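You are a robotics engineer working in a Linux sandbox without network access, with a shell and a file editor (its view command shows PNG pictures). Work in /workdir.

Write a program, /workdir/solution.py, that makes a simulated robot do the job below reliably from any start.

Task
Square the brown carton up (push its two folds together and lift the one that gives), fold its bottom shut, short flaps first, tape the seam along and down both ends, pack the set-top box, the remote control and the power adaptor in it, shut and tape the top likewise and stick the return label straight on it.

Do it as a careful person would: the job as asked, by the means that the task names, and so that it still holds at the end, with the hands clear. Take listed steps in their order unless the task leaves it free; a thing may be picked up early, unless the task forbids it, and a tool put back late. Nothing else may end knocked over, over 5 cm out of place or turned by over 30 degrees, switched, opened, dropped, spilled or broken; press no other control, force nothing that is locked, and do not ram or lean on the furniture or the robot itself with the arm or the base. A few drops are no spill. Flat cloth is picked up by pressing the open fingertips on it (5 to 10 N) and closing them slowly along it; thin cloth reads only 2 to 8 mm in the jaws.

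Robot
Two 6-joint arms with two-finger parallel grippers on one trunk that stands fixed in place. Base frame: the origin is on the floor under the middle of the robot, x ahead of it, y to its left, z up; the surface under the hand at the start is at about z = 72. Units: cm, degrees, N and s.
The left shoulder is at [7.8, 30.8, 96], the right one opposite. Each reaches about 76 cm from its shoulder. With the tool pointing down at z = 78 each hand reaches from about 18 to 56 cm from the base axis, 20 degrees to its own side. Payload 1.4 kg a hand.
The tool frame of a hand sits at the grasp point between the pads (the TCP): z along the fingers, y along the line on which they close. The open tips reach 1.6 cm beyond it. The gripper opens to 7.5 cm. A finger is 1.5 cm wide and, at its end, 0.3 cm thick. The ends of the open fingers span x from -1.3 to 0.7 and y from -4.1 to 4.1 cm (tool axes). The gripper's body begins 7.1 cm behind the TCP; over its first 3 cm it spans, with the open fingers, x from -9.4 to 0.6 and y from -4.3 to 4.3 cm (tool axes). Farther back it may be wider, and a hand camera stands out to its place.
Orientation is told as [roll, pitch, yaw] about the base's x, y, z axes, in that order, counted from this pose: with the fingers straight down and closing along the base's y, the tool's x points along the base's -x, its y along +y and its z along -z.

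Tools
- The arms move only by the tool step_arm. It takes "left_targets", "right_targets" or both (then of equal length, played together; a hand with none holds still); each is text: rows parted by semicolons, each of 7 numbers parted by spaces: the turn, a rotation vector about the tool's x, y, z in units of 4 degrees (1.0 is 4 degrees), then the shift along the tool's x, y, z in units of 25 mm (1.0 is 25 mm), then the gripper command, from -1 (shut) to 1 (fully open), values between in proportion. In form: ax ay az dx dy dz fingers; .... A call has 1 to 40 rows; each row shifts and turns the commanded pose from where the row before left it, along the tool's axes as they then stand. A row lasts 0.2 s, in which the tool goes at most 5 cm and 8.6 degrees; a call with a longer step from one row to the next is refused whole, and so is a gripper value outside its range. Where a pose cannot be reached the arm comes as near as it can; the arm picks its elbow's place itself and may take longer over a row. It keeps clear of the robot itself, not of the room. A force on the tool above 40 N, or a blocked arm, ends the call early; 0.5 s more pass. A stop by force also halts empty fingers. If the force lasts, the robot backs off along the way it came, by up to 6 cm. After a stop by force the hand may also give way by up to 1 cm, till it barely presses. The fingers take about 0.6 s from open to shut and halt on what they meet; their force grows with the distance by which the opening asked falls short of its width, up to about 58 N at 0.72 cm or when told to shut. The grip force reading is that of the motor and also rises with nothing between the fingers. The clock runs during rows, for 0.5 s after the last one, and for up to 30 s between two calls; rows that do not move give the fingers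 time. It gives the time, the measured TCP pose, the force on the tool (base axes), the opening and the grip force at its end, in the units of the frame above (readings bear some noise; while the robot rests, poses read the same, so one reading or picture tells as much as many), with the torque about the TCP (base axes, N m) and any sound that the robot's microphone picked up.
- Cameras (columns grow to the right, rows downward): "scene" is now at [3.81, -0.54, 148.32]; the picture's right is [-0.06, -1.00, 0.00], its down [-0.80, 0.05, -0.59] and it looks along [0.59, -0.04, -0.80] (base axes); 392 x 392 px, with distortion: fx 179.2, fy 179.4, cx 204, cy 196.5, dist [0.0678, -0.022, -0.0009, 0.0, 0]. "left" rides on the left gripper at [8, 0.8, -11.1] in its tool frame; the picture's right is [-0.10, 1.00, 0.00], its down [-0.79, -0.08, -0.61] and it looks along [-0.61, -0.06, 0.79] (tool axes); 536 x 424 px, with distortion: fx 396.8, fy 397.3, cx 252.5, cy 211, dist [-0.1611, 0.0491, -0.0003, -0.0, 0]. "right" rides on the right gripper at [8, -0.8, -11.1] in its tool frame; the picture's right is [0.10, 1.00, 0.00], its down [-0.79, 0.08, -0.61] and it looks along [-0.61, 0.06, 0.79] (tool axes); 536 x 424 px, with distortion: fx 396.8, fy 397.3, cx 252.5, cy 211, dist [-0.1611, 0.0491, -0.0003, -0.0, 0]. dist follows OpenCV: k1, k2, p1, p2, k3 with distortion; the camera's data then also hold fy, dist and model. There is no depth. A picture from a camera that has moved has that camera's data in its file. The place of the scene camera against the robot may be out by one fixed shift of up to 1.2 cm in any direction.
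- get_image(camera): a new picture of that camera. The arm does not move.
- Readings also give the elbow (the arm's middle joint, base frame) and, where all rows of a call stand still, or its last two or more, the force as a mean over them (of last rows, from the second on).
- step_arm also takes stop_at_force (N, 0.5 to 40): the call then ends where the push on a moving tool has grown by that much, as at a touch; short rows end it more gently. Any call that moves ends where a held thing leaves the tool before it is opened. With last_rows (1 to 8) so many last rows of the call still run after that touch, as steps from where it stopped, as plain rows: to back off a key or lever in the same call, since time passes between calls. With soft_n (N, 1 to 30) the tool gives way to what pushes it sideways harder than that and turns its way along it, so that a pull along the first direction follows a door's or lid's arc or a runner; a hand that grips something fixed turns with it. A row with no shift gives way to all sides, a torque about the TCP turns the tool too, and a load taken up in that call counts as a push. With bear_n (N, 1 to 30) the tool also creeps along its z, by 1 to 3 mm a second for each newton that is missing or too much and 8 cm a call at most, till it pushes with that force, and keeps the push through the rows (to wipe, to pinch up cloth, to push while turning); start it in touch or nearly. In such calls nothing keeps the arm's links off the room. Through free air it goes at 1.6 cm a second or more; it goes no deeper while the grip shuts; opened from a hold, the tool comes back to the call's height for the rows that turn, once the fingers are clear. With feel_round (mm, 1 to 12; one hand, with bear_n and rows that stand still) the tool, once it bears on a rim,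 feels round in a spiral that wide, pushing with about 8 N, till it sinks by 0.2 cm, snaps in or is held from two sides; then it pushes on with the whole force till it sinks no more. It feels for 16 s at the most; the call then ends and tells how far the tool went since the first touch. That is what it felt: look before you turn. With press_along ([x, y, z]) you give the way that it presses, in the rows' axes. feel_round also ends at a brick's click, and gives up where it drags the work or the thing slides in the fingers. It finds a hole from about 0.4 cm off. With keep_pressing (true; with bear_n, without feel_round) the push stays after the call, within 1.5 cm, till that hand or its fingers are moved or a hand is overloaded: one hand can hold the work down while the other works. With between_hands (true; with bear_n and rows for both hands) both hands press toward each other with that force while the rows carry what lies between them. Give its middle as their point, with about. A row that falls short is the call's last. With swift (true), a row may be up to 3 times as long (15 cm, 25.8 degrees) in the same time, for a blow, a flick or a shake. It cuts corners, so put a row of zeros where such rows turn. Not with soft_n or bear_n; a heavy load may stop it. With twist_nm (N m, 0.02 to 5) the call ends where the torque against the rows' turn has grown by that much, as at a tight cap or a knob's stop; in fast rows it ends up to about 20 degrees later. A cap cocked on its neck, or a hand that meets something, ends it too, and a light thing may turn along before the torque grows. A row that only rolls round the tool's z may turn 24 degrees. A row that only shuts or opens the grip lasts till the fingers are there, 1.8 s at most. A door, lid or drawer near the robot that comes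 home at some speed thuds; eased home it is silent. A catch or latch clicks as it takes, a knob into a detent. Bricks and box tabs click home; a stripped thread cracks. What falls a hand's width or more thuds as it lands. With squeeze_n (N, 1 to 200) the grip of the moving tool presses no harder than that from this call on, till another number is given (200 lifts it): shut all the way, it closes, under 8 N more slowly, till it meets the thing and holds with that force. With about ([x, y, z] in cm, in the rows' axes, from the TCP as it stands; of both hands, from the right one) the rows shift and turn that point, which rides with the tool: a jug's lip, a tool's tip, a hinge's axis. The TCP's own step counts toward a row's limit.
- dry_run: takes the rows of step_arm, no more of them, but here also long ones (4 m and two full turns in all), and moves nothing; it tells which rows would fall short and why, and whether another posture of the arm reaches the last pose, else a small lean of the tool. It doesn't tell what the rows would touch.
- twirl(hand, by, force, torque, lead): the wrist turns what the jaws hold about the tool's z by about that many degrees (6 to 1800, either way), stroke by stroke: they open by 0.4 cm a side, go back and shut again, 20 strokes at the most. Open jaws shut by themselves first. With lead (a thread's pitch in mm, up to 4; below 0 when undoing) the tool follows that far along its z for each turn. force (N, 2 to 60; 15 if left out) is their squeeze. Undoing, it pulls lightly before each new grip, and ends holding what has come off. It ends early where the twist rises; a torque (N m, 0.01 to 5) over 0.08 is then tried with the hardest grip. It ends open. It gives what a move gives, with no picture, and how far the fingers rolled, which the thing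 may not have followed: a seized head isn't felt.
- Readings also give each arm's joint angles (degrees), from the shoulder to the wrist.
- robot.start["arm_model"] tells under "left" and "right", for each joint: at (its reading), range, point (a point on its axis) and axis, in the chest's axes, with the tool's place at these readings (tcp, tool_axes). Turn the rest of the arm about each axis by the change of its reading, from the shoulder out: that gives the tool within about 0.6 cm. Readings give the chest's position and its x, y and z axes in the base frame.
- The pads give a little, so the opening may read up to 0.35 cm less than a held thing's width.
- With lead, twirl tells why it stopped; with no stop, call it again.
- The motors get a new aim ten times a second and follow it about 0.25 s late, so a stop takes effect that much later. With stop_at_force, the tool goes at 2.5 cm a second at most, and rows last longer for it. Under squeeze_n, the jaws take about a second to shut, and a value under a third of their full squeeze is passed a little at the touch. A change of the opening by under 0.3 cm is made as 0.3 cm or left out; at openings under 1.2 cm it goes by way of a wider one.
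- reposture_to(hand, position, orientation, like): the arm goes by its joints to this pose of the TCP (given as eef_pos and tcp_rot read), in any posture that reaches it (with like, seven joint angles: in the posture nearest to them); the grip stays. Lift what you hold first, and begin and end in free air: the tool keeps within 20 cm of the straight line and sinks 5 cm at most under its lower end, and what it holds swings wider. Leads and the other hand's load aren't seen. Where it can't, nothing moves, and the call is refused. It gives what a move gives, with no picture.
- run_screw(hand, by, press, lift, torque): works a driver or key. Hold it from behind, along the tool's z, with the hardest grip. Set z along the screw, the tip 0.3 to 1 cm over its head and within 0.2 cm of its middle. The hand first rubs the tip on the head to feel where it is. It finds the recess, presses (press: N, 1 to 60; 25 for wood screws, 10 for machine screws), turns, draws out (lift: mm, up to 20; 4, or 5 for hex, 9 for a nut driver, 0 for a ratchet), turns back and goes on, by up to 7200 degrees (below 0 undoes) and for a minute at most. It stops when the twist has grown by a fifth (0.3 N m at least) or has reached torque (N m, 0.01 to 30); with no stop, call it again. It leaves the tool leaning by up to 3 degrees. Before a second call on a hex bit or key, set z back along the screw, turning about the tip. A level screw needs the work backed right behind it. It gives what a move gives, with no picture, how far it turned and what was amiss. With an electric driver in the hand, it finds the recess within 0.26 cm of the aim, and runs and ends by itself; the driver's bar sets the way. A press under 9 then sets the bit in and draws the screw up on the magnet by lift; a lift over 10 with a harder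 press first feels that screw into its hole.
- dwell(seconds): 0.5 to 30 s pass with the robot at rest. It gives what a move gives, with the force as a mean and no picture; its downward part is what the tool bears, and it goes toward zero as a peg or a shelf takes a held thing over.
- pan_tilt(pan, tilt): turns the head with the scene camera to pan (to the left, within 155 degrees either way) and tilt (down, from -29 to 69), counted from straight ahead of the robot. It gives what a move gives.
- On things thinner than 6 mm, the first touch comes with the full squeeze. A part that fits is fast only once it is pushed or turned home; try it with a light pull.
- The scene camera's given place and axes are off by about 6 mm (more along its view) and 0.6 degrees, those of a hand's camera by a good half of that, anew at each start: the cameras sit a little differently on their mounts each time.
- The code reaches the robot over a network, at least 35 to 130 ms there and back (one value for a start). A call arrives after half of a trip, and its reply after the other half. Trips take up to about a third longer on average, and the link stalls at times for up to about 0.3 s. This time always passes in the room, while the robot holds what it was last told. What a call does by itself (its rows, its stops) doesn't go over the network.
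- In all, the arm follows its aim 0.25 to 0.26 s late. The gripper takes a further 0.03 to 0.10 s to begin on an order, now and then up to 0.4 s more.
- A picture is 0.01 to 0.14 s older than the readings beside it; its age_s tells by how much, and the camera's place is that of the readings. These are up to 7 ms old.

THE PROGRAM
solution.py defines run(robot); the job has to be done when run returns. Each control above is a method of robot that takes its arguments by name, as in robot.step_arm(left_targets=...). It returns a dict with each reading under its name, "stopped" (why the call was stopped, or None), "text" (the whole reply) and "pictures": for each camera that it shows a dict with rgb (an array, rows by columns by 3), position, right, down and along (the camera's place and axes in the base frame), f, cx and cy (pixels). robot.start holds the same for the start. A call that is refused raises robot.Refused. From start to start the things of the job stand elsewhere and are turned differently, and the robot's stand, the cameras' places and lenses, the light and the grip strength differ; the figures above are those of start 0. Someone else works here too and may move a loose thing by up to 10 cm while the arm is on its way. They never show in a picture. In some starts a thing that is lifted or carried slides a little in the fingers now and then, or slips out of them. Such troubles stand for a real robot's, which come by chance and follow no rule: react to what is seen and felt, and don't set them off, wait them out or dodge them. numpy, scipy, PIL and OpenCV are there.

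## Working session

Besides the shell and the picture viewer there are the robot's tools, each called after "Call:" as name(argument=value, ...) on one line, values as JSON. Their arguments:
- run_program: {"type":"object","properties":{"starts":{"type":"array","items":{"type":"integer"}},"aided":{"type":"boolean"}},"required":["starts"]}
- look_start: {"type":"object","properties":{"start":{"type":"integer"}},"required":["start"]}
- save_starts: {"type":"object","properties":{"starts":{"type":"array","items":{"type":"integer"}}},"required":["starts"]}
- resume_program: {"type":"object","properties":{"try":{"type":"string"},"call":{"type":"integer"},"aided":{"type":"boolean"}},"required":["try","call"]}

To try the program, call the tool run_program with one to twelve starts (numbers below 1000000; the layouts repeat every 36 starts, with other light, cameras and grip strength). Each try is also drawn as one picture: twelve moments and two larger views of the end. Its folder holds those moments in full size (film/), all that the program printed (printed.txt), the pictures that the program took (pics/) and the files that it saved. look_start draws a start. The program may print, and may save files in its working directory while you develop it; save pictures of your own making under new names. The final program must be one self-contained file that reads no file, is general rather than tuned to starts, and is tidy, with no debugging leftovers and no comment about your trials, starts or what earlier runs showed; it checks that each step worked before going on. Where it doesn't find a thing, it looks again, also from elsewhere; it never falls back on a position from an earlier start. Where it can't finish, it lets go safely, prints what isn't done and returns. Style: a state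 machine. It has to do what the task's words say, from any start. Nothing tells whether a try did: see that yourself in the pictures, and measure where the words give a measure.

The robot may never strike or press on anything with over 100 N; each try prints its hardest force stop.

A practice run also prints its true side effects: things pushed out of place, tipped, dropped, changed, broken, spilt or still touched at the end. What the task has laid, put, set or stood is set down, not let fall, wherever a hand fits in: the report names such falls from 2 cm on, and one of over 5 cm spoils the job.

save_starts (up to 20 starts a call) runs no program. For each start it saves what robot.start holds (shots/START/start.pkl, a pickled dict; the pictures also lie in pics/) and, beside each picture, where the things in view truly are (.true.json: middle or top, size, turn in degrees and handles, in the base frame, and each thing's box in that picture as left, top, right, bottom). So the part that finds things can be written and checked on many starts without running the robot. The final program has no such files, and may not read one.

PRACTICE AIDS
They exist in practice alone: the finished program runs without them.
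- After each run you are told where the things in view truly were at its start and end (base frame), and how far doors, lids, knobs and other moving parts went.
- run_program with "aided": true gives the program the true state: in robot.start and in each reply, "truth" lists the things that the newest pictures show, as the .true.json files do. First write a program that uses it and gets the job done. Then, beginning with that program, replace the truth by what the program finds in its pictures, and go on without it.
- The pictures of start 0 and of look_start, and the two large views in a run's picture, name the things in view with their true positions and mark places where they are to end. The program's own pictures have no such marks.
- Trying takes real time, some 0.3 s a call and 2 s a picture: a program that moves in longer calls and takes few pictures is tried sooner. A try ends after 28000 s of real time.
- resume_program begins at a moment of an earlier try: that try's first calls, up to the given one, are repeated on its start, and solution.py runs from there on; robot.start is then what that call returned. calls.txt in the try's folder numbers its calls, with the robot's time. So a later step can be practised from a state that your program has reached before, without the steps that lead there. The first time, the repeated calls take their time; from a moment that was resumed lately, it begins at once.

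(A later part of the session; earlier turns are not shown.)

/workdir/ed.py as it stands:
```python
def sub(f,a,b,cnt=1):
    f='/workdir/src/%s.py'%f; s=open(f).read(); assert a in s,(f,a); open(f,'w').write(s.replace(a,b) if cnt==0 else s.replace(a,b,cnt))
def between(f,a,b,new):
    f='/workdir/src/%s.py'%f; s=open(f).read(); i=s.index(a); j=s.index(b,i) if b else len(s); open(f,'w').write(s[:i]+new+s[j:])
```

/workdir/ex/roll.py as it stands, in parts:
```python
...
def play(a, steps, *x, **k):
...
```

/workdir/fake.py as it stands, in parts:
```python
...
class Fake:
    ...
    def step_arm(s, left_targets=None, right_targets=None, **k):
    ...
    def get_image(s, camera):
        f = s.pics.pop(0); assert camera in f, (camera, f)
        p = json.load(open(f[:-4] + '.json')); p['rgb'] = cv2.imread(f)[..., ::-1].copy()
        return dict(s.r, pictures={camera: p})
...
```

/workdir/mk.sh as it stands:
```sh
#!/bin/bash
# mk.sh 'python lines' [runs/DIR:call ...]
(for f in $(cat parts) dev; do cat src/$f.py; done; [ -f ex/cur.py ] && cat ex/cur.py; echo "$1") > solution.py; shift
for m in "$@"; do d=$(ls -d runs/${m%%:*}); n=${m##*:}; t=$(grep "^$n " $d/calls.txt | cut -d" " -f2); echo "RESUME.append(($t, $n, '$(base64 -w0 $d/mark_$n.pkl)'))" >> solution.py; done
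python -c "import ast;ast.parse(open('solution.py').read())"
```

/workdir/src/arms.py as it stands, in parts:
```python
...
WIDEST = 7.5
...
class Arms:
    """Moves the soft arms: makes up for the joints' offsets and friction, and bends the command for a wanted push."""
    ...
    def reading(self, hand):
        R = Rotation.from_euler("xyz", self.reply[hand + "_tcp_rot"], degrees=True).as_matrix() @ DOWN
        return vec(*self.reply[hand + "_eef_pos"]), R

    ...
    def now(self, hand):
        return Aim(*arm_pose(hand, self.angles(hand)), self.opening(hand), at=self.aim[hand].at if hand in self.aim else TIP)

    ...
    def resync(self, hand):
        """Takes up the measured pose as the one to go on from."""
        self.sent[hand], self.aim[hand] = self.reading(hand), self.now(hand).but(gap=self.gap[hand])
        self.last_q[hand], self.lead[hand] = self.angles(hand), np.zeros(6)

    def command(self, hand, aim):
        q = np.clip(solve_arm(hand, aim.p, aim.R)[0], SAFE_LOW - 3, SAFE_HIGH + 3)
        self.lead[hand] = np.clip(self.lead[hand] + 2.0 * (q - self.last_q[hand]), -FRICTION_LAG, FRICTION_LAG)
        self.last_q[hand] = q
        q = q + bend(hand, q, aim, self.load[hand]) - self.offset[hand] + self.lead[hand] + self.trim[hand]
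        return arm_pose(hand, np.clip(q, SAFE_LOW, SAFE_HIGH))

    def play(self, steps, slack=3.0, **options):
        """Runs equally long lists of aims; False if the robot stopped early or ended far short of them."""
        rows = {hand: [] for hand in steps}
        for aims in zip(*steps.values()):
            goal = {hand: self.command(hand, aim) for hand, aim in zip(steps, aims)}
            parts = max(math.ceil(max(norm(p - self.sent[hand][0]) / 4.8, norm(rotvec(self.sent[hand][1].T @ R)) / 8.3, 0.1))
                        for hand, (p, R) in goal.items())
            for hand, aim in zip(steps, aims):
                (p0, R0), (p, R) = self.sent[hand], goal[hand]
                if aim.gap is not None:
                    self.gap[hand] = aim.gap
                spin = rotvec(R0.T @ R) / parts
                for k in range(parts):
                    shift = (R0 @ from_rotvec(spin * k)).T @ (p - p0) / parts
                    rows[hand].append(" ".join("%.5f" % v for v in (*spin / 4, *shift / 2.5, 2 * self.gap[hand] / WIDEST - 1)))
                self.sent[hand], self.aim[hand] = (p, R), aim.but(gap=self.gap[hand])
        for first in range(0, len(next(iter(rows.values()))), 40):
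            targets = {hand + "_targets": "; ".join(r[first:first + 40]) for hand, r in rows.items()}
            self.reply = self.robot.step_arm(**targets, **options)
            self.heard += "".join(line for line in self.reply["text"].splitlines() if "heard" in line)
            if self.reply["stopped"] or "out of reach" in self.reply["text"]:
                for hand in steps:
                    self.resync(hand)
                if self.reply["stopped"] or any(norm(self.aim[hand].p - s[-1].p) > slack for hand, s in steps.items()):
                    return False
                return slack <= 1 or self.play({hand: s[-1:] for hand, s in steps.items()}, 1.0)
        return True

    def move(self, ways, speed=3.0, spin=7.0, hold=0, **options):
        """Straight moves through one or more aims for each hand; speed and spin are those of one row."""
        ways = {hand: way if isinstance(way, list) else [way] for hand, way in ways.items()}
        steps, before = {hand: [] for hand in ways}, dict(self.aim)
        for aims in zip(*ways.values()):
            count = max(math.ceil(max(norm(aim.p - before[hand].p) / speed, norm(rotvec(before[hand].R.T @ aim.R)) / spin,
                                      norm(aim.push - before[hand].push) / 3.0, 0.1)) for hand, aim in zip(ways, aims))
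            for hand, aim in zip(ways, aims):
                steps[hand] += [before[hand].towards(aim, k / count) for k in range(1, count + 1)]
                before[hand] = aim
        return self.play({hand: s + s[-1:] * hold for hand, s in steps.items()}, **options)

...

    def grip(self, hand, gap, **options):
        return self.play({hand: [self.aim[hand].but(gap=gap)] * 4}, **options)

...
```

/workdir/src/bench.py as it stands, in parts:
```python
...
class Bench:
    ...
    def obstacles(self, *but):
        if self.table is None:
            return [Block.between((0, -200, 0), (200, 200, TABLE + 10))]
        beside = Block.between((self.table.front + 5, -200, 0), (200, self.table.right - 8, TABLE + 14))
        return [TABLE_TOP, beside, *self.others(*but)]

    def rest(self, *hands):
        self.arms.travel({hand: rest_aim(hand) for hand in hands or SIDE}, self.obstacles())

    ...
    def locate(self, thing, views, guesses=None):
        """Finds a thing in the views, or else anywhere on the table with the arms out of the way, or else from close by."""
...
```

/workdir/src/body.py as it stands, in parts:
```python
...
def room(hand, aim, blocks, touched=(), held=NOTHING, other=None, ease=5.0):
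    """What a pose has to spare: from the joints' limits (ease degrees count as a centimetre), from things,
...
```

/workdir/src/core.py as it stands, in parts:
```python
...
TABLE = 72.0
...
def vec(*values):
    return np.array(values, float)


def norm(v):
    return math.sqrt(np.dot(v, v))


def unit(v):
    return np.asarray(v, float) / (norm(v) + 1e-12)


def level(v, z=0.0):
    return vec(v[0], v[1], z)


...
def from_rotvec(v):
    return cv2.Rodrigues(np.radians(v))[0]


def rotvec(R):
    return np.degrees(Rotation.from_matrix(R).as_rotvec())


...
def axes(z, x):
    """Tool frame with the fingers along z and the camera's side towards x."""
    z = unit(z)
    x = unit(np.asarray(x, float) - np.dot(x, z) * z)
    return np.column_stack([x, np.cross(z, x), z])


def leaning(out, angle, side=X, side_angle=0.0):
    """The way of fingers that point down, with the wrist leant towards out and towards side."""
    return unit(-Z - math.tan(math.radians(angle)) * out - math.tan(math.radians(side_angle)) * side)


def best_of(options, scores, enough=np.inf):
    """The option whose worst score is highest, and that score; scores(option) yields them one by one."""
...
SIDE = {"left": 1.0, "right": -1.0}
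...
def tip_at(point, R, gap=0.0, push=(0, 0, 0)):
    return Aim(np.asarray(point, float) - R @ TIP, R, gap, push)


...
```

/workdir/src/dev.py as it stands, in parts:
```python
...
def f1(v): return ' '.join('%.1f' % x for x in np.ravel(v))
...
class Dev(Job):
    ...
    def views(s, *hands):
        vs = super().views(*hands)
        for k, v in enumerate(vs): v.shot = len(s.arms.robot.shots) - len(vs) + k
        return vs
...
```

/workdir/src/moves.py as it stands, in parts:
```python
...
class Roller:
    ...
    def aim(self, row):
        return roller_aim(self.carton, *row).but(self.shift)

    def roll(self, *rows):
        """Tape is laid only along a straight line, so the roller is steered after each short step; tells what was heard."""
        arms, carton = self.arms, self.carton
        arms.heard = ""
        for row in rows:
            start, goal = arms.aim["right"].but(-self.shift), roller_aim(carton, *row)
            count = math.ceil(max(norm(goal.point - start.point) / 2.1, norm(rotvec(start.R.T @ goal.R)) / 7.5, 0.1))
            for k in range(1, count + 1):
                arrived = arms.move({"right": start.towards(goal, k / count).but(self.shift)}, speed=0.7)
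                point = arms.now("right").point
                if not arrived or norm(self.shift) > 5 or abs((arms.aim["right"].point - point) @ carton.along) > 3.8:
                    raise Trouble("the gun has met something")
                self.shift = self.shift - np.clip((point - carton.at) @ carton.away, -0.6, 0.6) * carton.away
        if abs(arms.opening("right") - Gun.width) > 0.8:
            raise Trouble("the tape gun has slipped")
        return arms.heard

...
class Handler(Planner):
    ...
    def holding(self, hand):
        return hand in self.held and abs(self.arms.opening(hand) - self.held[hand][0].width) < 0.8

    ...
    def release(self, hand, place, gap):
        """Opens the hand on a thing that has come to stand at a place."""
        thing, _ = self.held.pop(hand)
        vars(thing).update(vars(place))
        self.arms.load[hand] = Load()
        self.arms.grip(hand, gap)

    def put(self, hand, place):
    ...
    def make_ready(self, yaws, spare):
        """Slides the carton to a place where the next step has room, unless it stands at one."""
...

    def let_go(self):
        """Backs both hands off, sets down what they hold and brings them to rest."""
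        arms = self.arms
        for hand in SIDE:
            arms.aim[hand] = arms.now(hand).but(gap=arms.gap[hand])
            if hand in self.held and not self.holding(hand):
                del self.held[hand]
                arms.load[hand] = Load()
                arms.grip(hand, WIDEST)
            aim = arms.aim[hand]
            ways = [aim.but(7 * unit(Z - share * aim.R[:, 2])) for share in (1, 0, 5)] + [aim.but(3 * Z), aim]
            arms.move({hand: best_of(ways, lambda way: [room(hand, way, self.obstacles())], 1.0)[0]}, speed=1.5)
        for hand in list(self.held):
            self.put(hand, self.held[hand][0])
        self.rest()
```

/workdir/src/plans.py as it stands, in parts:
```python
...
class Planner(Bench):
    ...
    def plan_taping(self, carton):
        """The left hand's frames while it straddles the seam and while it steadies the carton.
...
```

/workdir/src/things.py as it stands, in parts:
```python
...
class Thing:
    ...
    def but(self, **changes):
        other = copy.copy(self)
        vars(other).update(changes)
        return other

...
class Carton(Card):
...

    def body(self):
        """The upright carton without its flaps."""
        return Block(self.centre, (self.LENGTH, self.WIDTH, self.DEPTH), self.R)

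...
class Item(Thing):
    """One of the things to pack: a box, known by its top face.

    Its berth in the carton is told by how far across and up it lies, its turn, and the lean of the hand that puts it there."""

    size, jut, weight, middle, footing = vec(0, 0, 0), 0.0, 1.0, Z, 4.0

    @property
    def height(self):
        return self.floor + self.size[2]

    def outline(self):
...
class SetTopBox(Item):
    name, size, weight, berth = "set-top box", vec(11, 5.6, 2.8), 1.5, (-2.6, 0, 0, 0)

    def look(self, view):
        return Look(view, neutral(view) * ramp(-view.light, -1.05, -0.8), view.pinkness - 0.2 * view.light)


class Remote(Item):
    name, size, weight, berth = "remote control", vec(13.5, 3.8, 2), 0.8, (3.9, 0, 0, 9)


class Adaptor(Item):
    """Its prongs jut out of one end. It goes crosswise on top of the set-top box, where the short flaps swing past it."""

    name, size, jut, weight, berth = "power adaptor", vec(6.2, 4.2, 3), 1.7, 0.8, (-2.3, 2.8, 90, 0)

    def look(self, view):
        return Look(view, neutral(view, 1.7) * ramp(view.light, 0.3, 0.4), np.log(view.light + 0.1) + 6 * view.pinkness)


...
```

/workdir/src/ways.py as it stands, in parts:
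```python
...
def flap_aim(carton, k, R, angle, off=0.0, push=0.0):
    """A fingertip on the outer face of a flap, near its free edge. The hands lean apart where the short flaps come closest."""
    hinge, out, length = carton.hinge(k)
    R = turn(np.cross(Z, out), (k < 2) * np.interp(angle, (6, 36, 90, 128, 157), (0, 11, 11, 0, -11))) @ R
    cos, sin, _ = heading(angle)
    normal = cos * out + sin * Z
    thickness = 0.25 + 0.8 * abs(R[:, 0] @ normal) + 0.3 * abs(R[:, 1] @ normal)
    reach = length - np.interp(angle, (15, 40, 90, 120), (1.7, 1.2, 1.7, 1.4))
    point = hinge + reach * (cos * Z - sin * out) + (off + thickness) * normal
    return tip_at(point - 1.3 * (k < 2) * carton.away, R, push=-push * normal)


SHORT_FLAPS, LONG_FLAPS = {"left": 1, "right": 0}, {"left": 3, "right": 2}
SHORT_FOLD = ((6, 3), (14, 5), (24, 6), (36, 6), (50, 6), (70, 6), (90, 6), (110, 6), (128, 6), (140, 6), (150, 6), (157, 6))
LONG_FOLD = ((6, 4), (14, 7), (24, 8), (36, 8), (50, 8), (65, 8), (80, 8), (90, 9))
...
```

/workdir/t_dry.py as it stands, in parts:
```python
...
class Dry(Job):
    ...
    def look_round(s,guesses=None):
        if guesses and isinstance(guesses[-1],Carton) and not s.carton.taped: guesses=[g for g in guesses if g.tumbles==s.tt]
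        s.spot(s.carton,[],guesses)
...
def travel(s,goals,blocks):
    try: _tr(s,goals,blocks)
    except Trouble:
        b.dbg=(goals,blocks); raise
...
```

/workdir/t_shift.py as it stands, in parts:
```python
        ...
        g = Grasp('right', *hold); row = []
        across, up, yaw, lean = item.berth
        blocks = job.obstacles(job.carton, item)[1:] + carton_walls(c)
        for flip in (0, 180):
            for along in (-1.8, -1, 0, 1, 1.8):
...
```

```bash
cd /workdir && cat > /tmp/e.py <<'EOF'
from ed import *
sub('ways','(128, 6), (140, 6), (150, 6), (157, 6))','(128, 6), (140, 6), (152, 6))')
sub('ways','(6, 36, 90, 128, 157), (0, 11, 11, 0, -11)','(6, 36, 90, 128, 152), (0, 11, 11, 0, -6)')
sub('plans','''        across, up, yaw, lean = item.berth
        shifts = (0, 0.6, -0.6) if up else (0, 1, -1, 1.8, -1.8)
''','''        shifts, across, up, yaw, lean = item.berth
''')
sub('things','''    Its berth in the carton is told by how far across and up it lies, its turn, and the lean of the hand that puts it there."""''',
'''    Its berth in the carton is told by how far along it may lie, how far across and up, by its turn, and by the lean of
    the hand that puts it there. The short flaps are bent far down, so only a low thing may lie off the middle."""''')
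sub('things','1.5, (-2.6, 0, 0, 0)','1.5, ((0,), -2.6, 0, 0, 0)')
sub('things','0.8, (3.9, 0, 0, 9)','0.8, ((0, 1, -1, 1.8, -1.8), 3.9, 0, 0, 9)')
sub('things','0.8, (-2.3, 2.8, 90, 0)','0.8, ((0, 0.6, -0.6), -2.3, 2.8, 90, 0)')
sub('things','''    """Its prongs jut out of one end. It goes crosswise on top of the set-top box, where the short flaps swing past it."""''','''    """Its prongs jut out of one end. It goes crosswise on top of the set-top box."""''')
EOF
python - < /tmp/e.py; cp ex/tumble_trace.py ex/cur.py; cat ex/cur.py;  ./mk.sh "MOST_TROUBLES=1; STOP_AT=[('tumble',2)]; SLOW=('tumble',)" 125_start4:679
```

```text
_lead = Dev.lead
def lead(s, g):
    s.say('lead', g.tumbles, f1(g.at[:2]), '%.0f' % g.yaw, 'from', s.carton.tumbles, f1(s.carton.at[:2]), '%.0f' % s.carton.yaw); _lead(s, g); s.say(' ->', s.true_carton())
Dev.lead = lead
def _tilt(s):
    try: c, u, v, w = frame(s.arms.robot.T); c = c + s.gauge
    except Exception: return '?'
    M = np.array([u, v, w]); o = 'c[%s] t%.0f' % (f1(c), math.degrees(math.atan2(-v @ s.carton.away, -v[2])))
    for h in SIDE: o += ' %s[%s] e[%s] F[%s]' % (h[0], f1(M @ (s.arms.now(h).tip - c)), f1(s.arms.now(h).tip - s.arms.aim[h].tip), ' '.join('%.0f' % x for x in s.arms.reply[h + '_force']))
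    return o
Dev.tilt = _tilt
def through(s, stops, **o):
    if s.name in SLOW and s.slow and len(stops) > 3:
        for x in stops: s.go(x, **{k: v for k, v in o.items() if k != 'hold'}); s.arms.robot.get_image(camera='scene'); s.say('   ', s.tilt())
    else: Job.through(s, stops, **o)
Dev.through = through
def lead(s, g):
    s.slow = g.tumbles > s.carton.tumbles
    s.say('lead', g.tumbles, f1(g.at[:2]), '%.0f' % g.yaw, 'from', s.carton.tumbles, f1(s.carton.at[:2]), '%.0f' % s.carton.yaw); _lead(s, g); s.say(' ->', s.true_carton())
Dev.lead = lead
```

Call:
resume_program(try="125_start4", call=679, aided=true)

```text
start 4: the program ran to its end; ended at 883 s after 19 calls; force stops 0; side effects: none; picture: runs/136_start4/film.png
truly, at the start (base frame, cm): brown carton middle [49.0, -8.7, 72.2], turned -90.0 degrees; set-top box middle [35.7, 9.8, 73.4], turned -129.0 degrees; brown carton inside top [44.8, -8.7, 79.8], turned -90.0 degrees; remote control middle [52.6, 22.4, 73.0], turned 11.0 degrees; power adaptor middle [46.5, 7.4, 73.5], turned -59.0 degrees; return label middle [63.8, 12.8, 79.5], turned -90.0 degrees; brown carton front bottom flap middle [40.4, -8.7, 72.2], turned to 0.0 degrees (shut 90.0, open 0.0); brown carton left bottom flap middle [40.8, -5.2, 72.8], turned to 0.0 degrees (shut 90.0, open 0.0); brown carton back bottom flap middle [40.4, -23.7, 73.1], turned to 0.0 degrees (shut 90.0, open 0.0); brown carton left wall middle [49.0, -5.2, 72.8], turned to 2.0 degrees (shut 90.0, open 0.0); brown carton back wall middle [49.0, -23.7, 73.1], turned to 178.0 degrees (shut 90.0, open 0.0); brown carton front top flap middle [57.6, -8.7, 72.2], turned to 0.0 degrees (shut 90.0, open 0.0); brown carton left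 top flap middle [57.2, -5.2, 72.8], turned to 0.0 degrees (shut 90.0, open 0.0); brown carton back top flap middle [57.6, -23.7, 73.1], turned to 0.0 degrees (shut 90.0, open 0.0); blue tape gun middle [53.4, -46.8, 74.9], turned 10.0 degrees; label feeder middle [67.1, 12.8, 75.7], turned -90.0 degrees
truly, at the end (base frame, cm): brown carton middle [47.5, -13.8, 87.5], turned -89.0 degrees; power adaptor middle [46.5, 7.4, 73.5], turned -59.0 degrees; return label middle [63.8, 12.8, 79.5], turned -90.0 degrees; brown carton right top flap middle [39.5, -25.4, 79.9], turned to -0.1 degrees (shut 90.0, open 0.0); brown carton right wall middle [47.7, -25.3, 79.8], turned to 87.5 degrees (shut 90.0, open 0.0); brown carton front top flap middle [38.9, -13.9, 87.4], turned to 1.3 degrees (shut 90.0, open 0.0); blue tape gun middle [54.3, -53.5, 74.9], turned 29.0 degrees
truly, parts that move: brown carton front bottom flap turns from 90 (shut) to 0 (open) degrees: 0 at the start, 0 to 90.4 on the way, 89.8 at the end; brown carton left bottom flap turns from 90 (shut) to 0 (open) degrees: 0 at the start, 0 to 90.3 on the way, 89.7 at the end; brown carton back bottom flap turns from 90 (shut) to 0 (open) degrees: 0 at the start, 0 to 90.3 on the way, 89.4 at the end; brown carton left wall turns from 90 (shut) to 0 (open) degrees: 2 at the start, 2 to 87.5 on the way, 87.5 at the end; brown carton back wall turns from 90 (shut) to 0 (open) degrees: 178 at the start, 92.5 to 178 on the way, 92.5 at the end; brown carton front top flap turns from 90 (shut) to 0 (open) degrees: 0 at the start, -0.9 to 1.6 on the way, 1.3 at the end; brown carton left top flap turns from 90 (shut) to 0 (open) degrees: 0 at the start, 0 to 0.9 on the way, 0.9 at the end; brown carton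 back top flap turns from 90 (shut) to 0 (open) degrees: 0 at the start, -0.1 to 6.9 on the way, 0.6 at the end
lead 3 45.0 -15.0 85 from 2 44.9 -12.0 86
 -> T2 @45,-15,85 e[-1.6 -0.3 0.0 -6.1] w88/90 f-,-0,1,1
679 tumble: T2 @45,-15,85 e[-1.6 -0.3 0.0 -6.1] w88/90 f-,-0,1,1
Not done: pack the set-top box
```

```bash
cd /workdir && sed -i 's/len(stops) > 3:/len(stops) >= 2 and norm(stops[-1]["left"].push) > 0:/' ex/tumble_trace.py && cp ex/tumble_trace.py ex/cur.py && ./mk.sh "MOST_TROUBLES=1; STOP_AT=[('tumble',2)]; SLOW=('tumble',)" 125_start4:679
```

```text
(no output)
```

Call:
resume_program(try="125_start4", call=679, aided=true)

```text
start 4: the program ran to its end; ended at 886 s after 32 calls; force stops 0; side effects: none; picture: runs/137_start4/film.png
truly, at the start (base frame, cm): brown carton middle [49.0, -8.7, 72.2], turned -90.0 degrees; set-top box middle [35.7, 9.8, 73.4], turned -129.0 degrees; brown carton inside top [44.8, -8.7, 79.8], turned -90.0 degrees; remote control middle [52.6, 22.4, 73.0], turned 11.0 degrees; power adaptor middle [46.5, 7.4, 73.5], turned -59.0 degrees; return label middle [63.8, 12.8, 79.5], turned -90.0 degrees; brown carton front bottom flap middle [40.4, -8.7, 72.2], turned to 0.0 degrees (shut 90.0, open 0.0); brown carton left bottom flap middle [40.8, -5.2, 72.8], turned to 0.0 degrees (shut 90.0, open 0.0); brown carton back bottom flap middle [40.4, -23.7, 73.1], turned to 0.0 degrees (shut 90.0, open 0.0); brown carton left wall middle [49.0, -5.2, 72.8], turned to 2.0 degrees (shut 90.0, open 0.0); brown carton back wall middle [49.0, -23.7, 73.1], turned to 178.0 degrees (shut 90.0, open 0.0); brown carton front top flap middle [57.6, -8.7, 72.2], turned to 0.0 degrees (shut 90.0, open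 0.0); brown carton left top flap middle [57.2, -5.2, 72.8], turned to 0.0 degrees (shut 90.0, open 0.0); brown carton back top flap middle [57.6, -23.7, 73.1], turned to 0.0 degrees (shut 90.0, open 0.0); blue tape gun middle [53.4, -46.8, 74.9], turned 10.0 degrees; label feeder middle [67.1, 12.8, 75.7], turned -90.0 degrees
truly, at the end (base frame, cm): brown carton middle [47.3, -13.8, 87.5], turned -90.0 degrees; power adaptor middle [46.5, 7.4, 73.5], turned -59.0 degrees; return label middle [63.8, 12.8, 79.5], turned -90.0 degrees; brown carton right top flap middle [39.1, -25.3, 79.9], turned to -0.1 degrees (shut 90.0, open 0.0); brown carton right wall middle [47.3, -25.3, 79.8], turned to 87.5 degrees (shut 90.0, open 0.0); brown carton front top flap middle [38.6, -13.8, 87.4], turned to 1.3 degrees (shut 90.0, open 0.0); blue tape gun middle [54.3, -53.5, 74.9], turned 29.0 degrees
truly, parts that move: brown carton front bottom flap turns from 90 (shut) to 0 (open) degrees: 0 at the start, 0 to 89.9 on the way, 89.8 at the end; brown carton left bottom flap turns from 90 (shut) to 0 (open) degrees: 0 at the start, 0 to 89.7 on the way, 89.7 at the end; brown carton back bottom flap turns from 90 (shut) to 0 (open) degrees: 0 at the start, 0 to 89.4 on the way, 89.3 at the end; brown carton left wall turns from 90 (shut) to 0 (open) degrees: 2 at the start, 2 to 87.5 on the way, 87.5 at the end; brown carton back wall turns from 90 (shut) to 0 (open) degrees: 178 at the start, 92.5 to 178 on the way, 92.5 at the end; brown carton front top flap turns from 90 (shut) to 0 (open) degrees: 0 at the start, 0 to 1.3 on the way, 1.3 at the end; brown carton left top flap turns from 90 (shut) to 0 (open) degrees: 0 at the start, 0 to 0.9 on the way, 0.9 at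 the end; brown carton back top flap turns from 90 (shut) to 0 (open) degrees: 0 at the start, 0 to 0.8 on the way, 0.8 at the end
lead 3 45.0 -15.0 85 from 2 44.9 -12.0 87
    c[45.3 -11.7 79.8] t90 l[-11.6 1.3 0.5] e[0.4 0.7 -0.0] F[-2 4 2] r[11.5 -1.0 -2.8] e[2.8 0.2 3.3] F[-2 -2 -0]
    c[45.3 -11.7 79.9] t90 l[-11.3 1.4 0.4] e[0.4 0.5 0.1] F[-2 11 2] r[11.2 -0.8 -2.7] e[2.8 0.4 3.4] F[-0 -9 3]
    c[43.3 -12.3 81.4] t88 l[-11.5 1.4 0.3] e[-1.4 0.3 -1.6] F[-2 6 -5] r[11.4 -1.2 -2.6] e[3.1 0.7 4.3] F[2 -4 -2]
    c[42.2 -12.7 82.7] t80 l[-11.5 1.4 0.3] e[-1.3 0.6 -1.5] F[-7 10 -1] r[11.4 -1.4 -2.1] e[2.6 0.7 3.7] F[-1 -3 -1]
    c[41.3 -13.3 83.2] t84 l[-11.4 1.4 0.3] e[-0.9 0.7 -1.4] F[-9 10 -1] r[11.3 -1.5 -1.9] e[2.4 1.0 4.2] F[-4 -4 2]
    c[41.8 -13.8 81.9] t97 l[-11.4 1.5 0.2] e[-0.6 0.8 -1.4] F[-12 12 -1] r[11.2 0.9 -2.7] e[2.3 1.4 4.8] F[-6 -4 2]
    c[43.9 -14.2 81.7] t93 l[-11.4 1.4 0.3] e[-0.6 0.5 -0.5] F[-12 12 1] r[11.2 0.5 -1.9] e[2.6 1.1 5.1] F[-7 -4 3]
    c[46.4 -14.5 81.1] t90 l[-11.2 1.4 0.5] e[-0.6 0.2 1.0] F[-10 12 4] r[11.2 0.1 -1.4] e[3.1 0.7 5.5] F[-6 -7 1]
 -> T2 @45,-15,85 e[-1.4 -0.3 0.0 -5.0] w88/90 f-,-0,1,1
679 tumble: T2 @45,-15,85 e[-1.4 -0.3 0.0 -5.0] w88/90 f-,-0,1,1
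Not done: pack the set-top box
```

```bash
cd /workdir && cat > ex/cur.py <<'EOF'
def stow_gun(s):
    a = s.arms; R = axes(leaning(-X, 20), X)
    def st(tag): a.play({h: [a.aim[h]] for h in ()} or {}) if 0 else None; print(tag, 'F', a.reply['left_force'], 'L read-sent', f1(a.reading('left')[0] - a.sent['left'][0]), 'R', f1(a.reading('right')[0] - a.sent['right'][0]), flush=True)
    def press():
        a.move({'left': tip_at(vec(36, 22, TABLE + 2), R)}); a.move({'left': tip_at(vec(36, 22, TABLE), R, push=-12 * Z)}, speed=1, hold=2); st('pressed')
    a.travel({'left': tip_at(vec(36, 22, TABLE + 6), R)}, s.obstacles()); press()
    zero = '0 0 0 0 0 0 -1'
    far = '; '.join(['0 0 0 0 0 -1.5 1'] * 14)
    a.reply = a.robot.step_arm(right_targets=far); print(a.reply['stopped']); a.resync('right'); st('right short')
    a.reply = a.robot.step_arm(left_targets=zero + ';' + zero); st('left zero')
    a.reply = a.robot.step_arm(right_targets='; '.join(['0 0 0 0 0 1.5 1'] * 3)); a.sent['right'] = (a.sent['right'][0] + 11.25 * a.sent['right'][1][:, 2], a.sent['right'][1]); st('back')
    a.reply = a.robot.step_arm(right_targets='; '.join(['0 0 0 0 0 -1.5 1'] * 6), left_targets='; '.join([zero] * 6)); print(a.reply['stopped']); a.resync('right'); st('both, right short')
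    a.reply = a.robot.step_arm(left_targets=zero + ';' + zero); st('left zero')
    a.reply = a.robot.step_arm(left_targets='; '.join(['0 0 0 0 0 -1 -1'] * 3)); a.sent['left'] = (a.sent['left'][0] - 7.5 * a.sent['left'][1][:, 2], a.sent['left'][1]); st('left up')
Dev.stow_gun = stow_gun
EOF
./mk.sh "" 125_start4:40
```

```text
(no output)
```

Call:
resume_program(try="125_start4", call=40, aided=true)

```text
start 4: the program ran to its end; ended at 79 s after 10 calls; force stops 0; side effects: none; picture: runs/138_start4/film.png
truly, at the start (base frame, cm): brown carton middle [49.0, -8.7, 72.2], turned -90.0 degrees; set-top box middle [35.7, 9.8, 73.4], turned -129.0 degrees; brown carton inside top [44.8, -8.7, 79.8], turned -90.0 degrees; remote control middle [52.6, 22.4, 73.0], turned 11.0 degrees; power adaptor middle [46.5, 7.4, 73.5], turned -59.0 degrees; return label middle [63.8, 12.8, 79.5], turned -90.0 degrees; brown carton front bottom flap middle [40.4, -8.7, 72.2], turned to 0.0 degrees (shut 90.0, open 0.0); brown carton left bottom flap middle [40.8, -5.2, 72.8], turned to 0.0 degrees (shut 90.0, open 0.0); brown carton back bottom flap middle [40.4, -23.7, 73.1], turned to 0.0 degrees (shut 90.0, open 0.0); brown carton left wall middle [49.0, -5.2, 72.8], turned to 2.0 degrees (shut 90.0, open 0.0); brown carton back wall middle [49.0, -23.7, 73.1], turned to 178.0 degrees (shut 90.0, open 0.0); brown carton front top flap middle [57.6, -8.7, 72.2], turned to 0.0 degrees (shut 90.0, open 0.0); brown carton left top flap middle [57.2, -5.2, 72.8], turned to 0.0 degrees (shut 90.0, open 0.0); brown carton back top flap middle [57.6, -23.7, 73.1], turned to 0.0 degrees (shut 90.0, open 0.0); blue tape gun middle [53.4, -46.8,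 74.9], turned 10.0 degrees; label feeder middle [67.1, 12.8, 75.7], turned -90.0 degrees
truly, at the end (base frame, cm): brown carton middle [49.0, -8.7, 72.2], turned -90.0 degrees; set-top box middle [35.7, 9.8, 73.4], turned -129.0 degrees; brown carton inside top [44.8, -8.7, 79.8], turned -90.0 degrees; remote control middle [52.6, 22.4, 73.0], turned 11.0 degrees; power adaptor middle [46.5, 7.4, 73.5], turned -59.0 degrees; return label middle [63.8, 12.8, 79.5], turned -90.0 degrees; brown carton left bottom flap middle [40.8, -5.2, 72.8], turned to 0.0 degrees (shut 90.0, open 0.0); brown carton front bottom flap middle [40.4, -8.7, 72.2], turned to 0.0 degrees (shut 90.0, open 0.0); brown carton left wall middle [49.0, -5.2, 72.8], turned to 2.0 degrees (shut 90.0, open 0.0); label feeder middle [67.1, 12.8, 75.7], turned -90.0 degrees; brown carton right bottom flap middle [40.8, -27.2, 72.4], turned to -0.0 degrees (shut 90.0, open 0.0); brown carton left top flap middle [57.2, -5.2, 72.8], turned to 0.0 degrees (shut 90.0, open 0.0); blue tape gun middle [53.4, -46.8, 74.9], turned 10.0 degrees; brown carton back bottom flap middle [40.4, -23.7, 73.1], turned to 0.0 degrees (shut 90.0, open 0.0)
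truly, parts that move: brown carton front bottom flap turns from 90 (shut) to 0 (open) degrees: 0 at the start, 0 to 0 on the way, 0 at the end; brown carton left bottom flap turns from 90 (shut) to 0 (open) degrees: 0 at the start, 0 to 0 on the way, 0 at the end; brown carton back bottom flap turns from 90 (shut) to 0 (open) degrees: 0 at the start, 0 to 0 on the way, 0 at the end; brown carton left wall turns from 90 (shut) to 0 (open) degrees: 2 at the start, 2 to 2 on the way, 2 at the end; brown carton back wall turns from 90 (shut) to 0 (open) degrees: 178 at the start, 178 to 178 on the way, 178 at the end; brown carton front top flap turns from 90 (shut) to 0 (open) degrees: 0 at the start, 0 to 0 on the way, 0 at the end; brown carton left top flap turns from 90 (shut) to 0 (open) degrees: 0 at the start, 0 to 0 on the way, 0 at the end; brown carton back top flap turns from 90 (shut) to 0 (open) degrees: 0 at the start, 0 to 0 on the way, 0 at the end
pressed F [-9.4, -1.7, 31.7] L read-sent 2.3 -0.6 2.6 R -0.0 0.0 -0.0
#44 right joint 4 at its end (1 is at the shoulder);; None
right short F [-9.7, -0.9, 30.6] L read-sent 2.3 -0.6 2.6 R 0.0 0.0 0.0
left zero F [-9.3, -2.1, 31.5] L read-sent 2.3 -0.6 2.6 R 0.0 -0.0 0.0
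back F [-9.0, -1.1, 31.2] L read-sent 2.3 -0.6 2.6 R 0.2 -0.2 0.8
None
both, right short F [-9.9, -1.7, 30.6] L read-sent 2.3 -0.6 2.6 R 0.0 0.0 0.0
left zero F [-8.9, -2.1, 30.8] L read-sent 2.3 -0.6 2.6 R 0.0 -0.0 0.0
left up F [-0.1, 0.5, -2.7] L read-sent -0.7 -0.1 0.2 R 0.0 -0.0 0.0
40 stow_gun; Not done: square the carton up
```

```bash
cd /workdir && cat > ex/cur.py <<'EOF'
def stow_gun(s):
    a = s.arms; R = axes(leaning(-X, 20), X)
    def st(tag): print(tag, 'F', a.reply['left_force'], 'L read-sent', f1(a.reading('left')[0] - a.sent['left'][0]), 'R', f1(a.reading('right')[0] - a.sent['right'][0]), flush=True)
    def press():
        a.move({'left': tip_at(vec(36, 22, TABLE + 2), R)}); a.move({'left': tip_at(vec(36, 22, TABLE), R, push=-6 * Z)}, speed=1, hold=2); st('pressed')
    a.travel({'left': tip_at(vec(36, 22, TABLE + 6), R), 'right': tip_at(vec(36, -42, TABLE + 3), R)}, s.obstacles()); press()
    zero = '0 0 0 0 0 0 -1'
    down = '; '.join(['0 0 0 0 0 0.3 -1'] * 12)
    a.reply = a.robot.step_arm(right_targets=down, stop_at_force=8); a.resync('right'); st('right stop')
    a.reply = a.robot.step_arm(left_targets=zero + ';' + zero); st('left zero')
    a.move({'right': tip_at(vec(36, -42, TABLE + 3), R)}); st('back')
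    a.reply = a.robot.step_arm(right_targets=down, left_targets='; '.join([zero] * 12), stop_at_force=8); a.resync('right'); st('both, right stop')
    a.reply = a.robot.step_arm(left_targets=zero + ';' + zero); st('left zero')
    a.reply = a.robot.step_arm(left_targets='; '.join(['0 0 0 0 0 -1 -1'] * 3)); a.sent['left'] = (a.sent['left'][0] - 7.5 * a.sent['left'][1][:, 2], a.sent['left'][1]); st('left up')
    a.resync('left'); press()
    try:
        a.reply = a.robot.reposture_to(hand='left', position=a.reply['left_eef_pos'], orientation=a.reply['left_tcp_rot']); st('reposture'); print(a.reply['text'][:150])
    except Exception as e: print(e)
    far = '; '.join(['0 0 0 0 0 -1.5 1'] * 14); r = a.robot.step_arm(right_targets=far, left_targets='; '.join([zero] * 14)); print([l for l in r['text'].split('\n') if 'reach' in l])
Dev.stow_gun = stow_gun
EOF
./mk.sh "" 125_start4:40
```

```text
(no output)
```

Call:
resume_program(try="125_start4", call=40, aided=true)

```text
start 4: the program ran to its end; ended at 88 s after 14 calls; force stops 0; side effects: none; picture: runs/139_start4/film.png
truly, at the start (base frame, cm): brown carton middle [49.0, -8.7, 72.2], turned -90.0 degrees; set-top box middle [35.7, 9.8, 73.4], turned -129.0 degrees; brown carton inside top [44.8, -8.7, 79.8], turned -90.0 degrees; remote control middle [52.6, 22.4, 73.0], turned 11.0 degrees; power adaptor middle [46.5, 7.4, 73.5], turned -59.0 degrees; return label middle [63.8, 12.8, 79.5], turned -90.0 degrees; brown carton front bottom flap middle [40.4, -8.7, 72.2], turned to 0.0 degrees (shut 90.0, open 0.0); brown carton left bottom flap middle [40.8, -5.2, 72.8], turned to 0.0 degrees (shut 90.0, open 0.0); brown carton back bottom flap middle [40.4, -23.7, 73.1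], turned to 0.0 degrees (shut 90.0, open 0.0); brown carton left wall middle [49.0, -5.2, 72.8], turned to 2.0 degrees (shut 90.0, open 0.0); brown carton back wall middle [49.0, -23.7, 73.1], turned to 178.0 degrees (shut 90.0, open 0.0); brown carton front top flap middle [57.6, -8.7, 72.2], turned to 0.0 degrees (shut 90.0, open 0.0); brown carton left top flap middle [57.2, -5.2, 72.8], turned to 0.0 degrees (shut 90.0, open 0.0); brown carton back top flap middle [57.6, -23.7, 73.1], turned to 0.0 degrees (shut 90.0, open 0.0); blue tape gun middle [53.4, -46.8, 74.9], turned 10.0 degrees; label feeder middle [67.1, 12.8, 75.7], turned -90.0 degrees
truly, at the end (base frame, cm): 
truly, parts that move: brown carton front bottom flap turns from 90 (shut) to 0 (open) degrees: 0 at the start, 0 to 0 on the way, 0 at the end; brown carton left bottom flap turns from 90 (shut) to 0 (open) degrees: 0 at the start, 0 to 0 on the way, 0 at the end; brown carton back bottom flap turns from 90 (shut) to 0 (open) degrees: 0 at the start, 0 to 0 on the way, 0 at the end; brown carton left wall turns from 90 (shut) to 0 (open) degrees: 2 at the start, 2 to 2 on the way, 2 at the end; brown carton back wall turns from 90 (shut) to 0 (open) degrees: 178 at the start, 178 to 178 on the way, 178 at the end; brown carton front top flap turns from 90 (shut) to 0 (open) degrees: 0 at the start, 0 to 0 on the way, 0 at the end; brown carton left top flap turns from 90 (shut) to 0 (open) degrees: 0 at the start, 0 to 0 on the way, 0 at the end; brown carton back top flap turns from 90 (shut) to 0 (open) degrees: 0 at the start, 0 to 0 on the way, 0 at the end
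pressed F [-6.7, -1.0, 21.9] L read-sent 0.6 -0.4 1.8 R -0.2 0.2 0.6
STOP 44 row 6 (right hand): the force on the tool changed by as much as was asked
#44 right joint 6 at its end (1 is at the shoulder);; right stop F [-2.7, -0.6, 5.0] L read-sent 0.7 -0.4 1.9 R 0.0 0.0 0.0
left zero F [-1.2, -1.1, 3.4] L read-sent 0.7 -0.4 1.9 R 0.0 0.0 0.0
back F [-1.5, -0.4, 4.4] L read-sent 0.7 -0.4 1.9 R -0.2 0.5 -0.4
STOP 47 row 6 (right hand): the force on the tool changed by as much as was asked
both, right stop F [-1.1, -0.1, 1.4] L read-sent 0.7 -0.4 1.9 R 0.0 0.0 0.0
left zero F [-0.8, 0.7, 1.9] L read-sent 0.7 -0.4 1.9 R -0.0 0.0 0.0
left up F [1.8, 1.5, -2.5] L read-sent 0.3 -0.4 1.6 R -0.0 0.0 0.0
pressed F [-9.7, -0.4, 24.9] L read-sent 0.8 -0.1 1.7 R -0.0 0.0 0.0
reposture F [-1.1, -2.4, 5.2] L read-sent 0.8 -0.0 1.8 R -0.0 0.0 0.0
t: 82.6
left_eef_pos: [33.93, 25.07, 73.36]
left_tcp_rot: [11.7, 12.3, -135.8]
left_force: [-1.1, -2.4, 5.2]
left_ft_torque: [0.0, 0.15, 0.08]
left_op
#53 right joint 4 at its end (1 is at the shoulder);; ['right hand out of reach, approached as far as the arm can: row 10 (row 10: joint 4 at its end (1 is at the shoulder); short by 0.9 cm and 0.0 degrees)']
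40 stow_gun; Not done: square the carton up
```

```bash
cd /workdir && cat > /tmp/e.py <<'EOF'
from ed import *
between('arms','''    def play(self''','''    def move(self''','''    def rows(self, steps):
        """For equally long lists of aims the rows to send, each with the pose that it commands."""
        rows, poses = {hand: [] for hand in steps}, {hand: [self.sent[hand]] for hand in steps}
        for aims in zip(*steps.values()):
            legs = {hand: (*poses[hand][-1], *self.command(hand, aim)) for hand, aim in zip(steps, aims)}
            parts = max(math.ceil(max(norm(p - p0) / 4.8, norm(rotvec(R0.T @ R)) / 8.3, 0.1)) for p0, R0, p, R in legs.values())
            for (hand, (p0, R0, p, R)), aim in zip(legs.items(), aims):
                self.gap[hand] = self.gap[hand] if aim.gap is None else aim.gap
                self.aim[hand], spin = aim.but(gap=self.gap[hand]), rotvec(R0.T @ R) / parts
                for k in range(1, parts + 1):
                    shift = poses[hand][-1][1].T @ (p - p0) / parts
                    rows[hand].append(" ".join("%.5f" % v for v in (*spin / 4, *shift / 2.5, 2 * self.gap[hand] / WIDEST - 1)))
                    poses[hand].append((p0 + (p - p0) * k / parts, R0 @ from_rotvec(spin * k)))
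        return {hand: list(zip(rows[hand], poses[hand][1:])) for hand in steps}

    def play(self, steps, slack=3.0):
        """Runs equally long lists of aims; False if the robot stopped early or ended far short of them.

        After a stop the robot goes on from the measured poses of both hands, after a shortfall from that of the one."""
        rows = self.rows(steps)
        for first in range(0, len(next(iter(rows.values()))), 40):
            part = {hand: rows[hand][first:first + 40] for hand in steps}
            self.reply = self.robot.step_arm(**{hand + "_targets": "; ".join(row for row, _ in part[hand]) for hand in steps})
            self.sent.update({hand: part[hand][-1][1] for hand in steps})
            self.heard += "".join(line for line in self.reply["text"].splitlines() if "heard" in line)
            short = [hand for hand in SIDE if self.reply["stopped"] or f"{hand} hand out of reach" in self.reply["text"]]
            for hand in short:
                self.resync(hand)
            if short:
                if self.reply["stopped"] or any(norm(self.now(hand).p - aims[-1].p) > slack for hand, aims in steps.items()):
                    return False
                return slack <= 1 or self.play({hand: aims[-1:] for hand, aims in steps.items()}, 1.0)
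        return True

''')
sub('arms','def move(self, ways, speed=3.0, spin=7.0, hold=0, **options):','def move(self, ways, speed=3.0, spin=7.0, hold=0):')
sub('arms','for hand, s in steps.items()}, **options)','for hand, s in steps.items()})')
sub('arms','''    def grip(self, hand, gap, **options):
        return self.play({hand: [self.aim[hand].but(gap=gap)] * 4}, **options)''','''    def grip(self, hand, gap):
        return self.play({hand: [self.aim[hand].but(gap=gap)] * 4})''')
EOF
python - < /tmp/e.py; grep -n "stop_at\|squeeze_n\|soft_n" src/*.py; grep -h "out of reach" runs/12*/calls.txt | head -3; grep -n "^5[5-9] \|^6[0-3] " runs/125_start7/calls.txt | cut -c1-260
```

```text
55:55 75.5 s step_arm
56:56 77.3 s step_arm
57:57 78.8 s step_arm
58:58 80.0 s step_arm
59:59 81.0 s step_arm
60:60 82.3 s step_arm
61:61 83.9 s step_arm
62:62 86.7 s step_arm
63:63 87.7 s step_arm
```

```bash
cd /workdir && cat > ex/cur.py <<'EOF'
_play = Arms.play
def play(a, steps, *x, **k):
    r = _play(a, steps, *x, **k)
    if 'right' in steps and 54 < a.robot.n < 66:
        print(a.robot.n, len(steps['right']), 'tip', f1(a.now('right').tip), 'aim', f1(steps['right'][-1].tip), 'open', a.reply['right_opening'], a.reply['right_finger_force'], a.reply['right_force'], a.reply['right_ft_torque'])
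        if a.reply['stopped']: a.robot.get_image(camera='right'); a.robot.get_image(camera='scene'); print(a.reply['stopped'], a.robot.T.get('blue tape gun'))
    return r
Arms.play = play
EOF
./mk.sh "STOP_AT=['make_room']" 125_start7:40
```

```text
(no output)
```

Call:
resume_program(try="125_start7", call=40, aided=true)

```text
start 7: the program ran to its end; ended at 87 s after 23 calls; force stops 0; side effects: none; picture: runs/140_start7/film.png
truly, at the start (base frame, cm): brown carton middle [48.5, -9.6, 72.2], turned -100.0 degrees; set-top box middle [45.8, 9.5, 73.4], turned 164.0 degrees; brown carton inside top [44.4, -8.9, 79.8], turned -100.0 degrees; remote control middle [60.8, 17.8, 73.0], turned 33.0 degrees; power adaptor middle [64.4, 5.8, 73.5], turned 103.0 degrees; return label middle [73.9, 13.3, 79.5], turned -89.0 degrees; brown carton front bottom flap middle [40.0, -8.2, 72.2], turned to 0.0 degrees (shut 90.0, open 0.0); brown carton back bottom flap middle [37.5, -22.9, 73.1], turned to 0.0 degrees (shut 90.0, open 0.0); brown carton left bottom flap middle [41.0, -4.8, 72.8], turned to 0.0 degrees (shut 90.0, open 0.0); brown carton back wall middle [46.0, -24.4, 73.1], turned to 178.0 degrees (shut 90.0, open 0.0); brown carton left wall middle [49.1, -6.2, 72.8], turned to 2.0 degrees (shut 90.0, open 0.0); brown carton front top flap middle [57.0, -11.1, 72.2], turned to 0.0 degrees (shut 90.0, open 0.0); brown carton back top flap middle [54.5, -25.9, 73.1], turned to 0.0 degrees (shut 90.0, open 0.0); brown carton left top flap middle [57.2, -7.6, 72.8], turned to 0.0 degrees (shut 90.0, open 0.0); blue tape gun middle [58.7, -42.3, 74.9], turned 8.0 degrees
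truly, at the end (base frame, cm): brown carton middle [48.5, -9.6, 72.2], turned -100.0 degrees; set-top box middle [45.8, 9.5, 73.4], turned 164.0 degrees; brown carton inside top [44.4, -8.9, 79.8], turned -100.0 degrees; remote control middle [60.8, 17.8, 73.0], turned 33.0 degrees; power adaptor middle [64.4, 5.8, 73.5], turned 103.0 degrees; return label middle [73.9, 13.3, 79.5], turned -89.0 degrees; blue tape gun middle [64.2, -54.9, 74.9], turned 0.0 degrees; brown carton back top flap middle [54.5, -25.9, 73.1], turned to 0.0 degrees (shut 90.0, open 0.0); sealing ring middle [84.3, -74.8, 72.4], turned 90.0 degrees; brown carton back wall middle [46.0, -24.4, 73.1], turned to 178.0 degrees (shut 90.0, open 0.0); brown carton back bottom flap middle [37.5, -22.9, 73.1], turned to 0.0 degrees (shut 90.0, open 0.0); sprayer leaflet middle [60.9, -95.8, 85.3], turned 90.0 degrees; outlet nut middle [93.8, -74.8, 74.0], turned 90.0 degrees; pump cap middle [89.3, -83.3, 73.5], turned 90.0 degrees; carton leaflet middle [90.4, -24.1, 85.3], turned -93.0 degrees
truly, parts that move: brown carton front bottom flap turns from 90 (shut) to 0 (open) degrees: 0 at the start, 0 to 0 on the way, 0 at the end; brown carton back bottom flap turns from 90 (shut) to 0 (open) degrees: 0 at the start, 0 to 0 on the way, 0 at the end; brown carton left bottom flap turns from 90 (shut) to 0 (open) degrees: 0 at the start, 0 to 0 on the way, 0 at the end; brown carton back wall turns from 90 (shut) to 0 (open) degrees: 178 at the start, 178 to 178 on the way, 178 at the end; brown carton left wall turns from 90 (shut) to 0 (open) degrees: 2 at the start, 2 to 2 on the way, 2 at the end; brown carton front top flap turns from 90 (shut) to 0 (open) degrees: 0 at the start, 0 to 0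 on the way, 0 at the end; brown carton back top flap turns from 90 (shut) to 0 (open) degrees: 0 at the start, 0 to 0 on the way, 0 at the end; brown carton left top flap turns from 90 (shut) to 0 (open) degrees: 0 at the start, 0 to 0 on the way, 0 at the end
55 4 tip 55.8 -46.0 73.5 aim 55.9 -45.9 73.5 open 2.18 53.5 [0.4, 0.7, 1.0] [-0.07, 0.18, -0.09]
56 5 tip 56.5 -46.2 80.7 aim 55.9 -45.9 80.5 open 2.18 53.1 [-0.6, 0.5, -6.4] [-0.23, 0.19, 0.0]
57 5 tip 60.7 -58.1 81.2 aim 60.3 -57.7 80.5 open 2.18 53.1 [-11.8, 7.4, -3.9] [-0.17, 0.23, -0.08]
58 3 tip 60.9 -58.2 76.3 aim 60.3 -57.7 75.5 open 2.18 53.2 [4.0, -2.2, -1.9] [-0.05, 0.43, -0.03]
59 1 tip 60.4 -57.7 75.5 aim 60.3 -57.7 75.5 open 2.18 52.9 [5.8, -4.2, -4.3] [-0.07, 0.28, 0.06]
60 4 tip 61.1 -58.1 74.3 aim 60.3 -57.7 73.2 open 2.18 53.6 [-0.2, -0.7, -1.6] [-0.01, 0.16, 0.09]
61 4 tip 60.4 -57.6 72.9 aim 60.3 -57.7 73.2 open 5.18 0.2 [-5.4, 2.4, 2.2] [-0.03, -0.1, 0.02]
62 4 tip 60.1 -57.4 79.5 aim 60.3 -57.7 80.5 open 5.18 0.0 [6.1, -3.7, -2.4] [0.0, -0.03, -0.01]
40 stow_gun; Not done: square the carton up
```

```bash
cd /workdir && paste <(sed -n 41,66p runs/125_start7/calls.txt) <(sed -n 41,66p runs/140_start7/calls.txt) | cut -c1-70; grep -n "^5[12][0-9] " runs/125_start1/calls.txt | cut -d: -f2 | tr '\n' ';'
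```

```text
41 62.9 s step_arm	41 61.3 s step_arm
42 63.0 s get_image	42 61.3 s get_image
43 64.5 s step_arm	43 62.9 s step_arm
44 67.5 s step_arm	44 66.0 s step_arm
45 68.3 s step_arm	45 66.8 s step_arm
46 69.0 s step_arm	46 67.5 s step_arm
47 69.1 s get_image	47 67.6 s get_image
48 69.2 s get_image	48 67.6 s get_image
49 70.5 s step_arm	49 69.0 s step_arm
50 70.6 s get_image	50 69.7 s step_arm
51 70.7 s get_image	51 69.8 s get_image
52 71.8 s step_arm	52 69.8 s get_image
53 73.2 s step_arm	53 70.9 s step_arm
54 73.9 s step_arm	54 72.3 s step_arm
55 75.5 s step_arm	55 74.0 s step_arm
56 77.3 s step_arm	56 75.8 s step_arm
57 78.8 s step_arm	57 77.3 s step_arm
58 80.0 s step_arm	58 78.5 s step_arm
59 81.0 s step_arm	59 79.3 s step_arm
60 82.3 s step_arm	60 80.6 s step_arm
61 83.9 s step_arm	61 82.2 s step_arm
62 86.7 s step_arm	62 83.6 s step_arm
63 87.7 s step_arm	63 86.6 s pan_tilt
64 87.7 s get_image	
65 89.6 s step_arm	
66 93.0 s step_arm	
510 875.3 s step_arm;511 875.4 s get_image;512 876.9 s step_arm;513 881.6 s step_arm;514 882.4 s step_arm;515 883.2 s step_arm;516 883.3 s get_image;517 883.4 s get_image;518 885.2 s step_arm;519 886.0 s step_arm;520 886.1 s get_image;521 886.2 s get_image;522 887.8 s step_arm;523 889.1 s step_arm;524 890.0 s step_arm;525 891.6 s step_arm;526 893.5 s step_arm;527 894.6 s step_arm;528 896.0 s step_arm;529 897.6 s step_arm;
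```

```bash
cd /workdir && cat > /tmp/e.py <<'EOF'
from ed import *
between('moves','''    def let_go(self):''',None,'''    def find_fallen(self, thing):
        """Finds a thing that has slipped out of a hand; an item that was over the open carton lies in it."""
        carton = self.carton
        if isinstance(thing, Item) and isinstance(carton, Carton) and carton.tumbles == 3 and carton.covers(thing.at):
            thing.floor = TABLE + 0.7
        else:
            self.locate(thing, self.views())

    def let_go(self):
        """Backs both hands off, sets down what they hold and brings them to rest."""
        arms, fallen = self.arms, []
        for hand in SIDE:
            aim = arms.aim[hand] = arms.now(hand).but(gap=arms.gap[hand])
            if hand in self.held and not self.holding(hand):
                fallen.append(self.held[hand][0])
                self.release(hand, fallen[-1].but(at=level(aim.tip)), min(5.0, fallen[-1].width + 3))
            ways = [arms.aim[hand].but(7 * unit(Z - share * aim.R[:, 2])) for share in (1, 0, 5)] + [arms.aim[hand].but(up * Z) for up in (3, 0)]
            arms.move({hand: best_of(ways, lambda way: [room(hand, way, self.obstacles())], 1.0)[0]}, speed=1.5)
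        for hand in list(self.held):
            self.put(hand, self.held[hand][0])
        self.rest()
        for thing in fallen:
            self.find_fallen(thing)
''')
sub('things','''    def body(self):''','''    def covers(self, point):
        return (np.abs(self.R.T @ (point - self.at))[:2] < (self.LENGTH / 2, self.WIDTH / 2)).all()

    def body(self):''')
sub('job','''        arms, carton = self.arms, self.carton
        self.make_ready(self.TAPE_YAWS, lambda place: self.plan_taping(place)[2])
''','''        arms, carton = self.arms, self.carton
        self.look_round()
        self.make_ready(self.TAPE_YAWS, lambda place: self.plan_taping(place)[2])
''')
EOF
python - < /tmp/e.py; rm -f ex/cur.py; ./mk.sh "MOST_TROUBLES=3"
```

```text
(no output)
```

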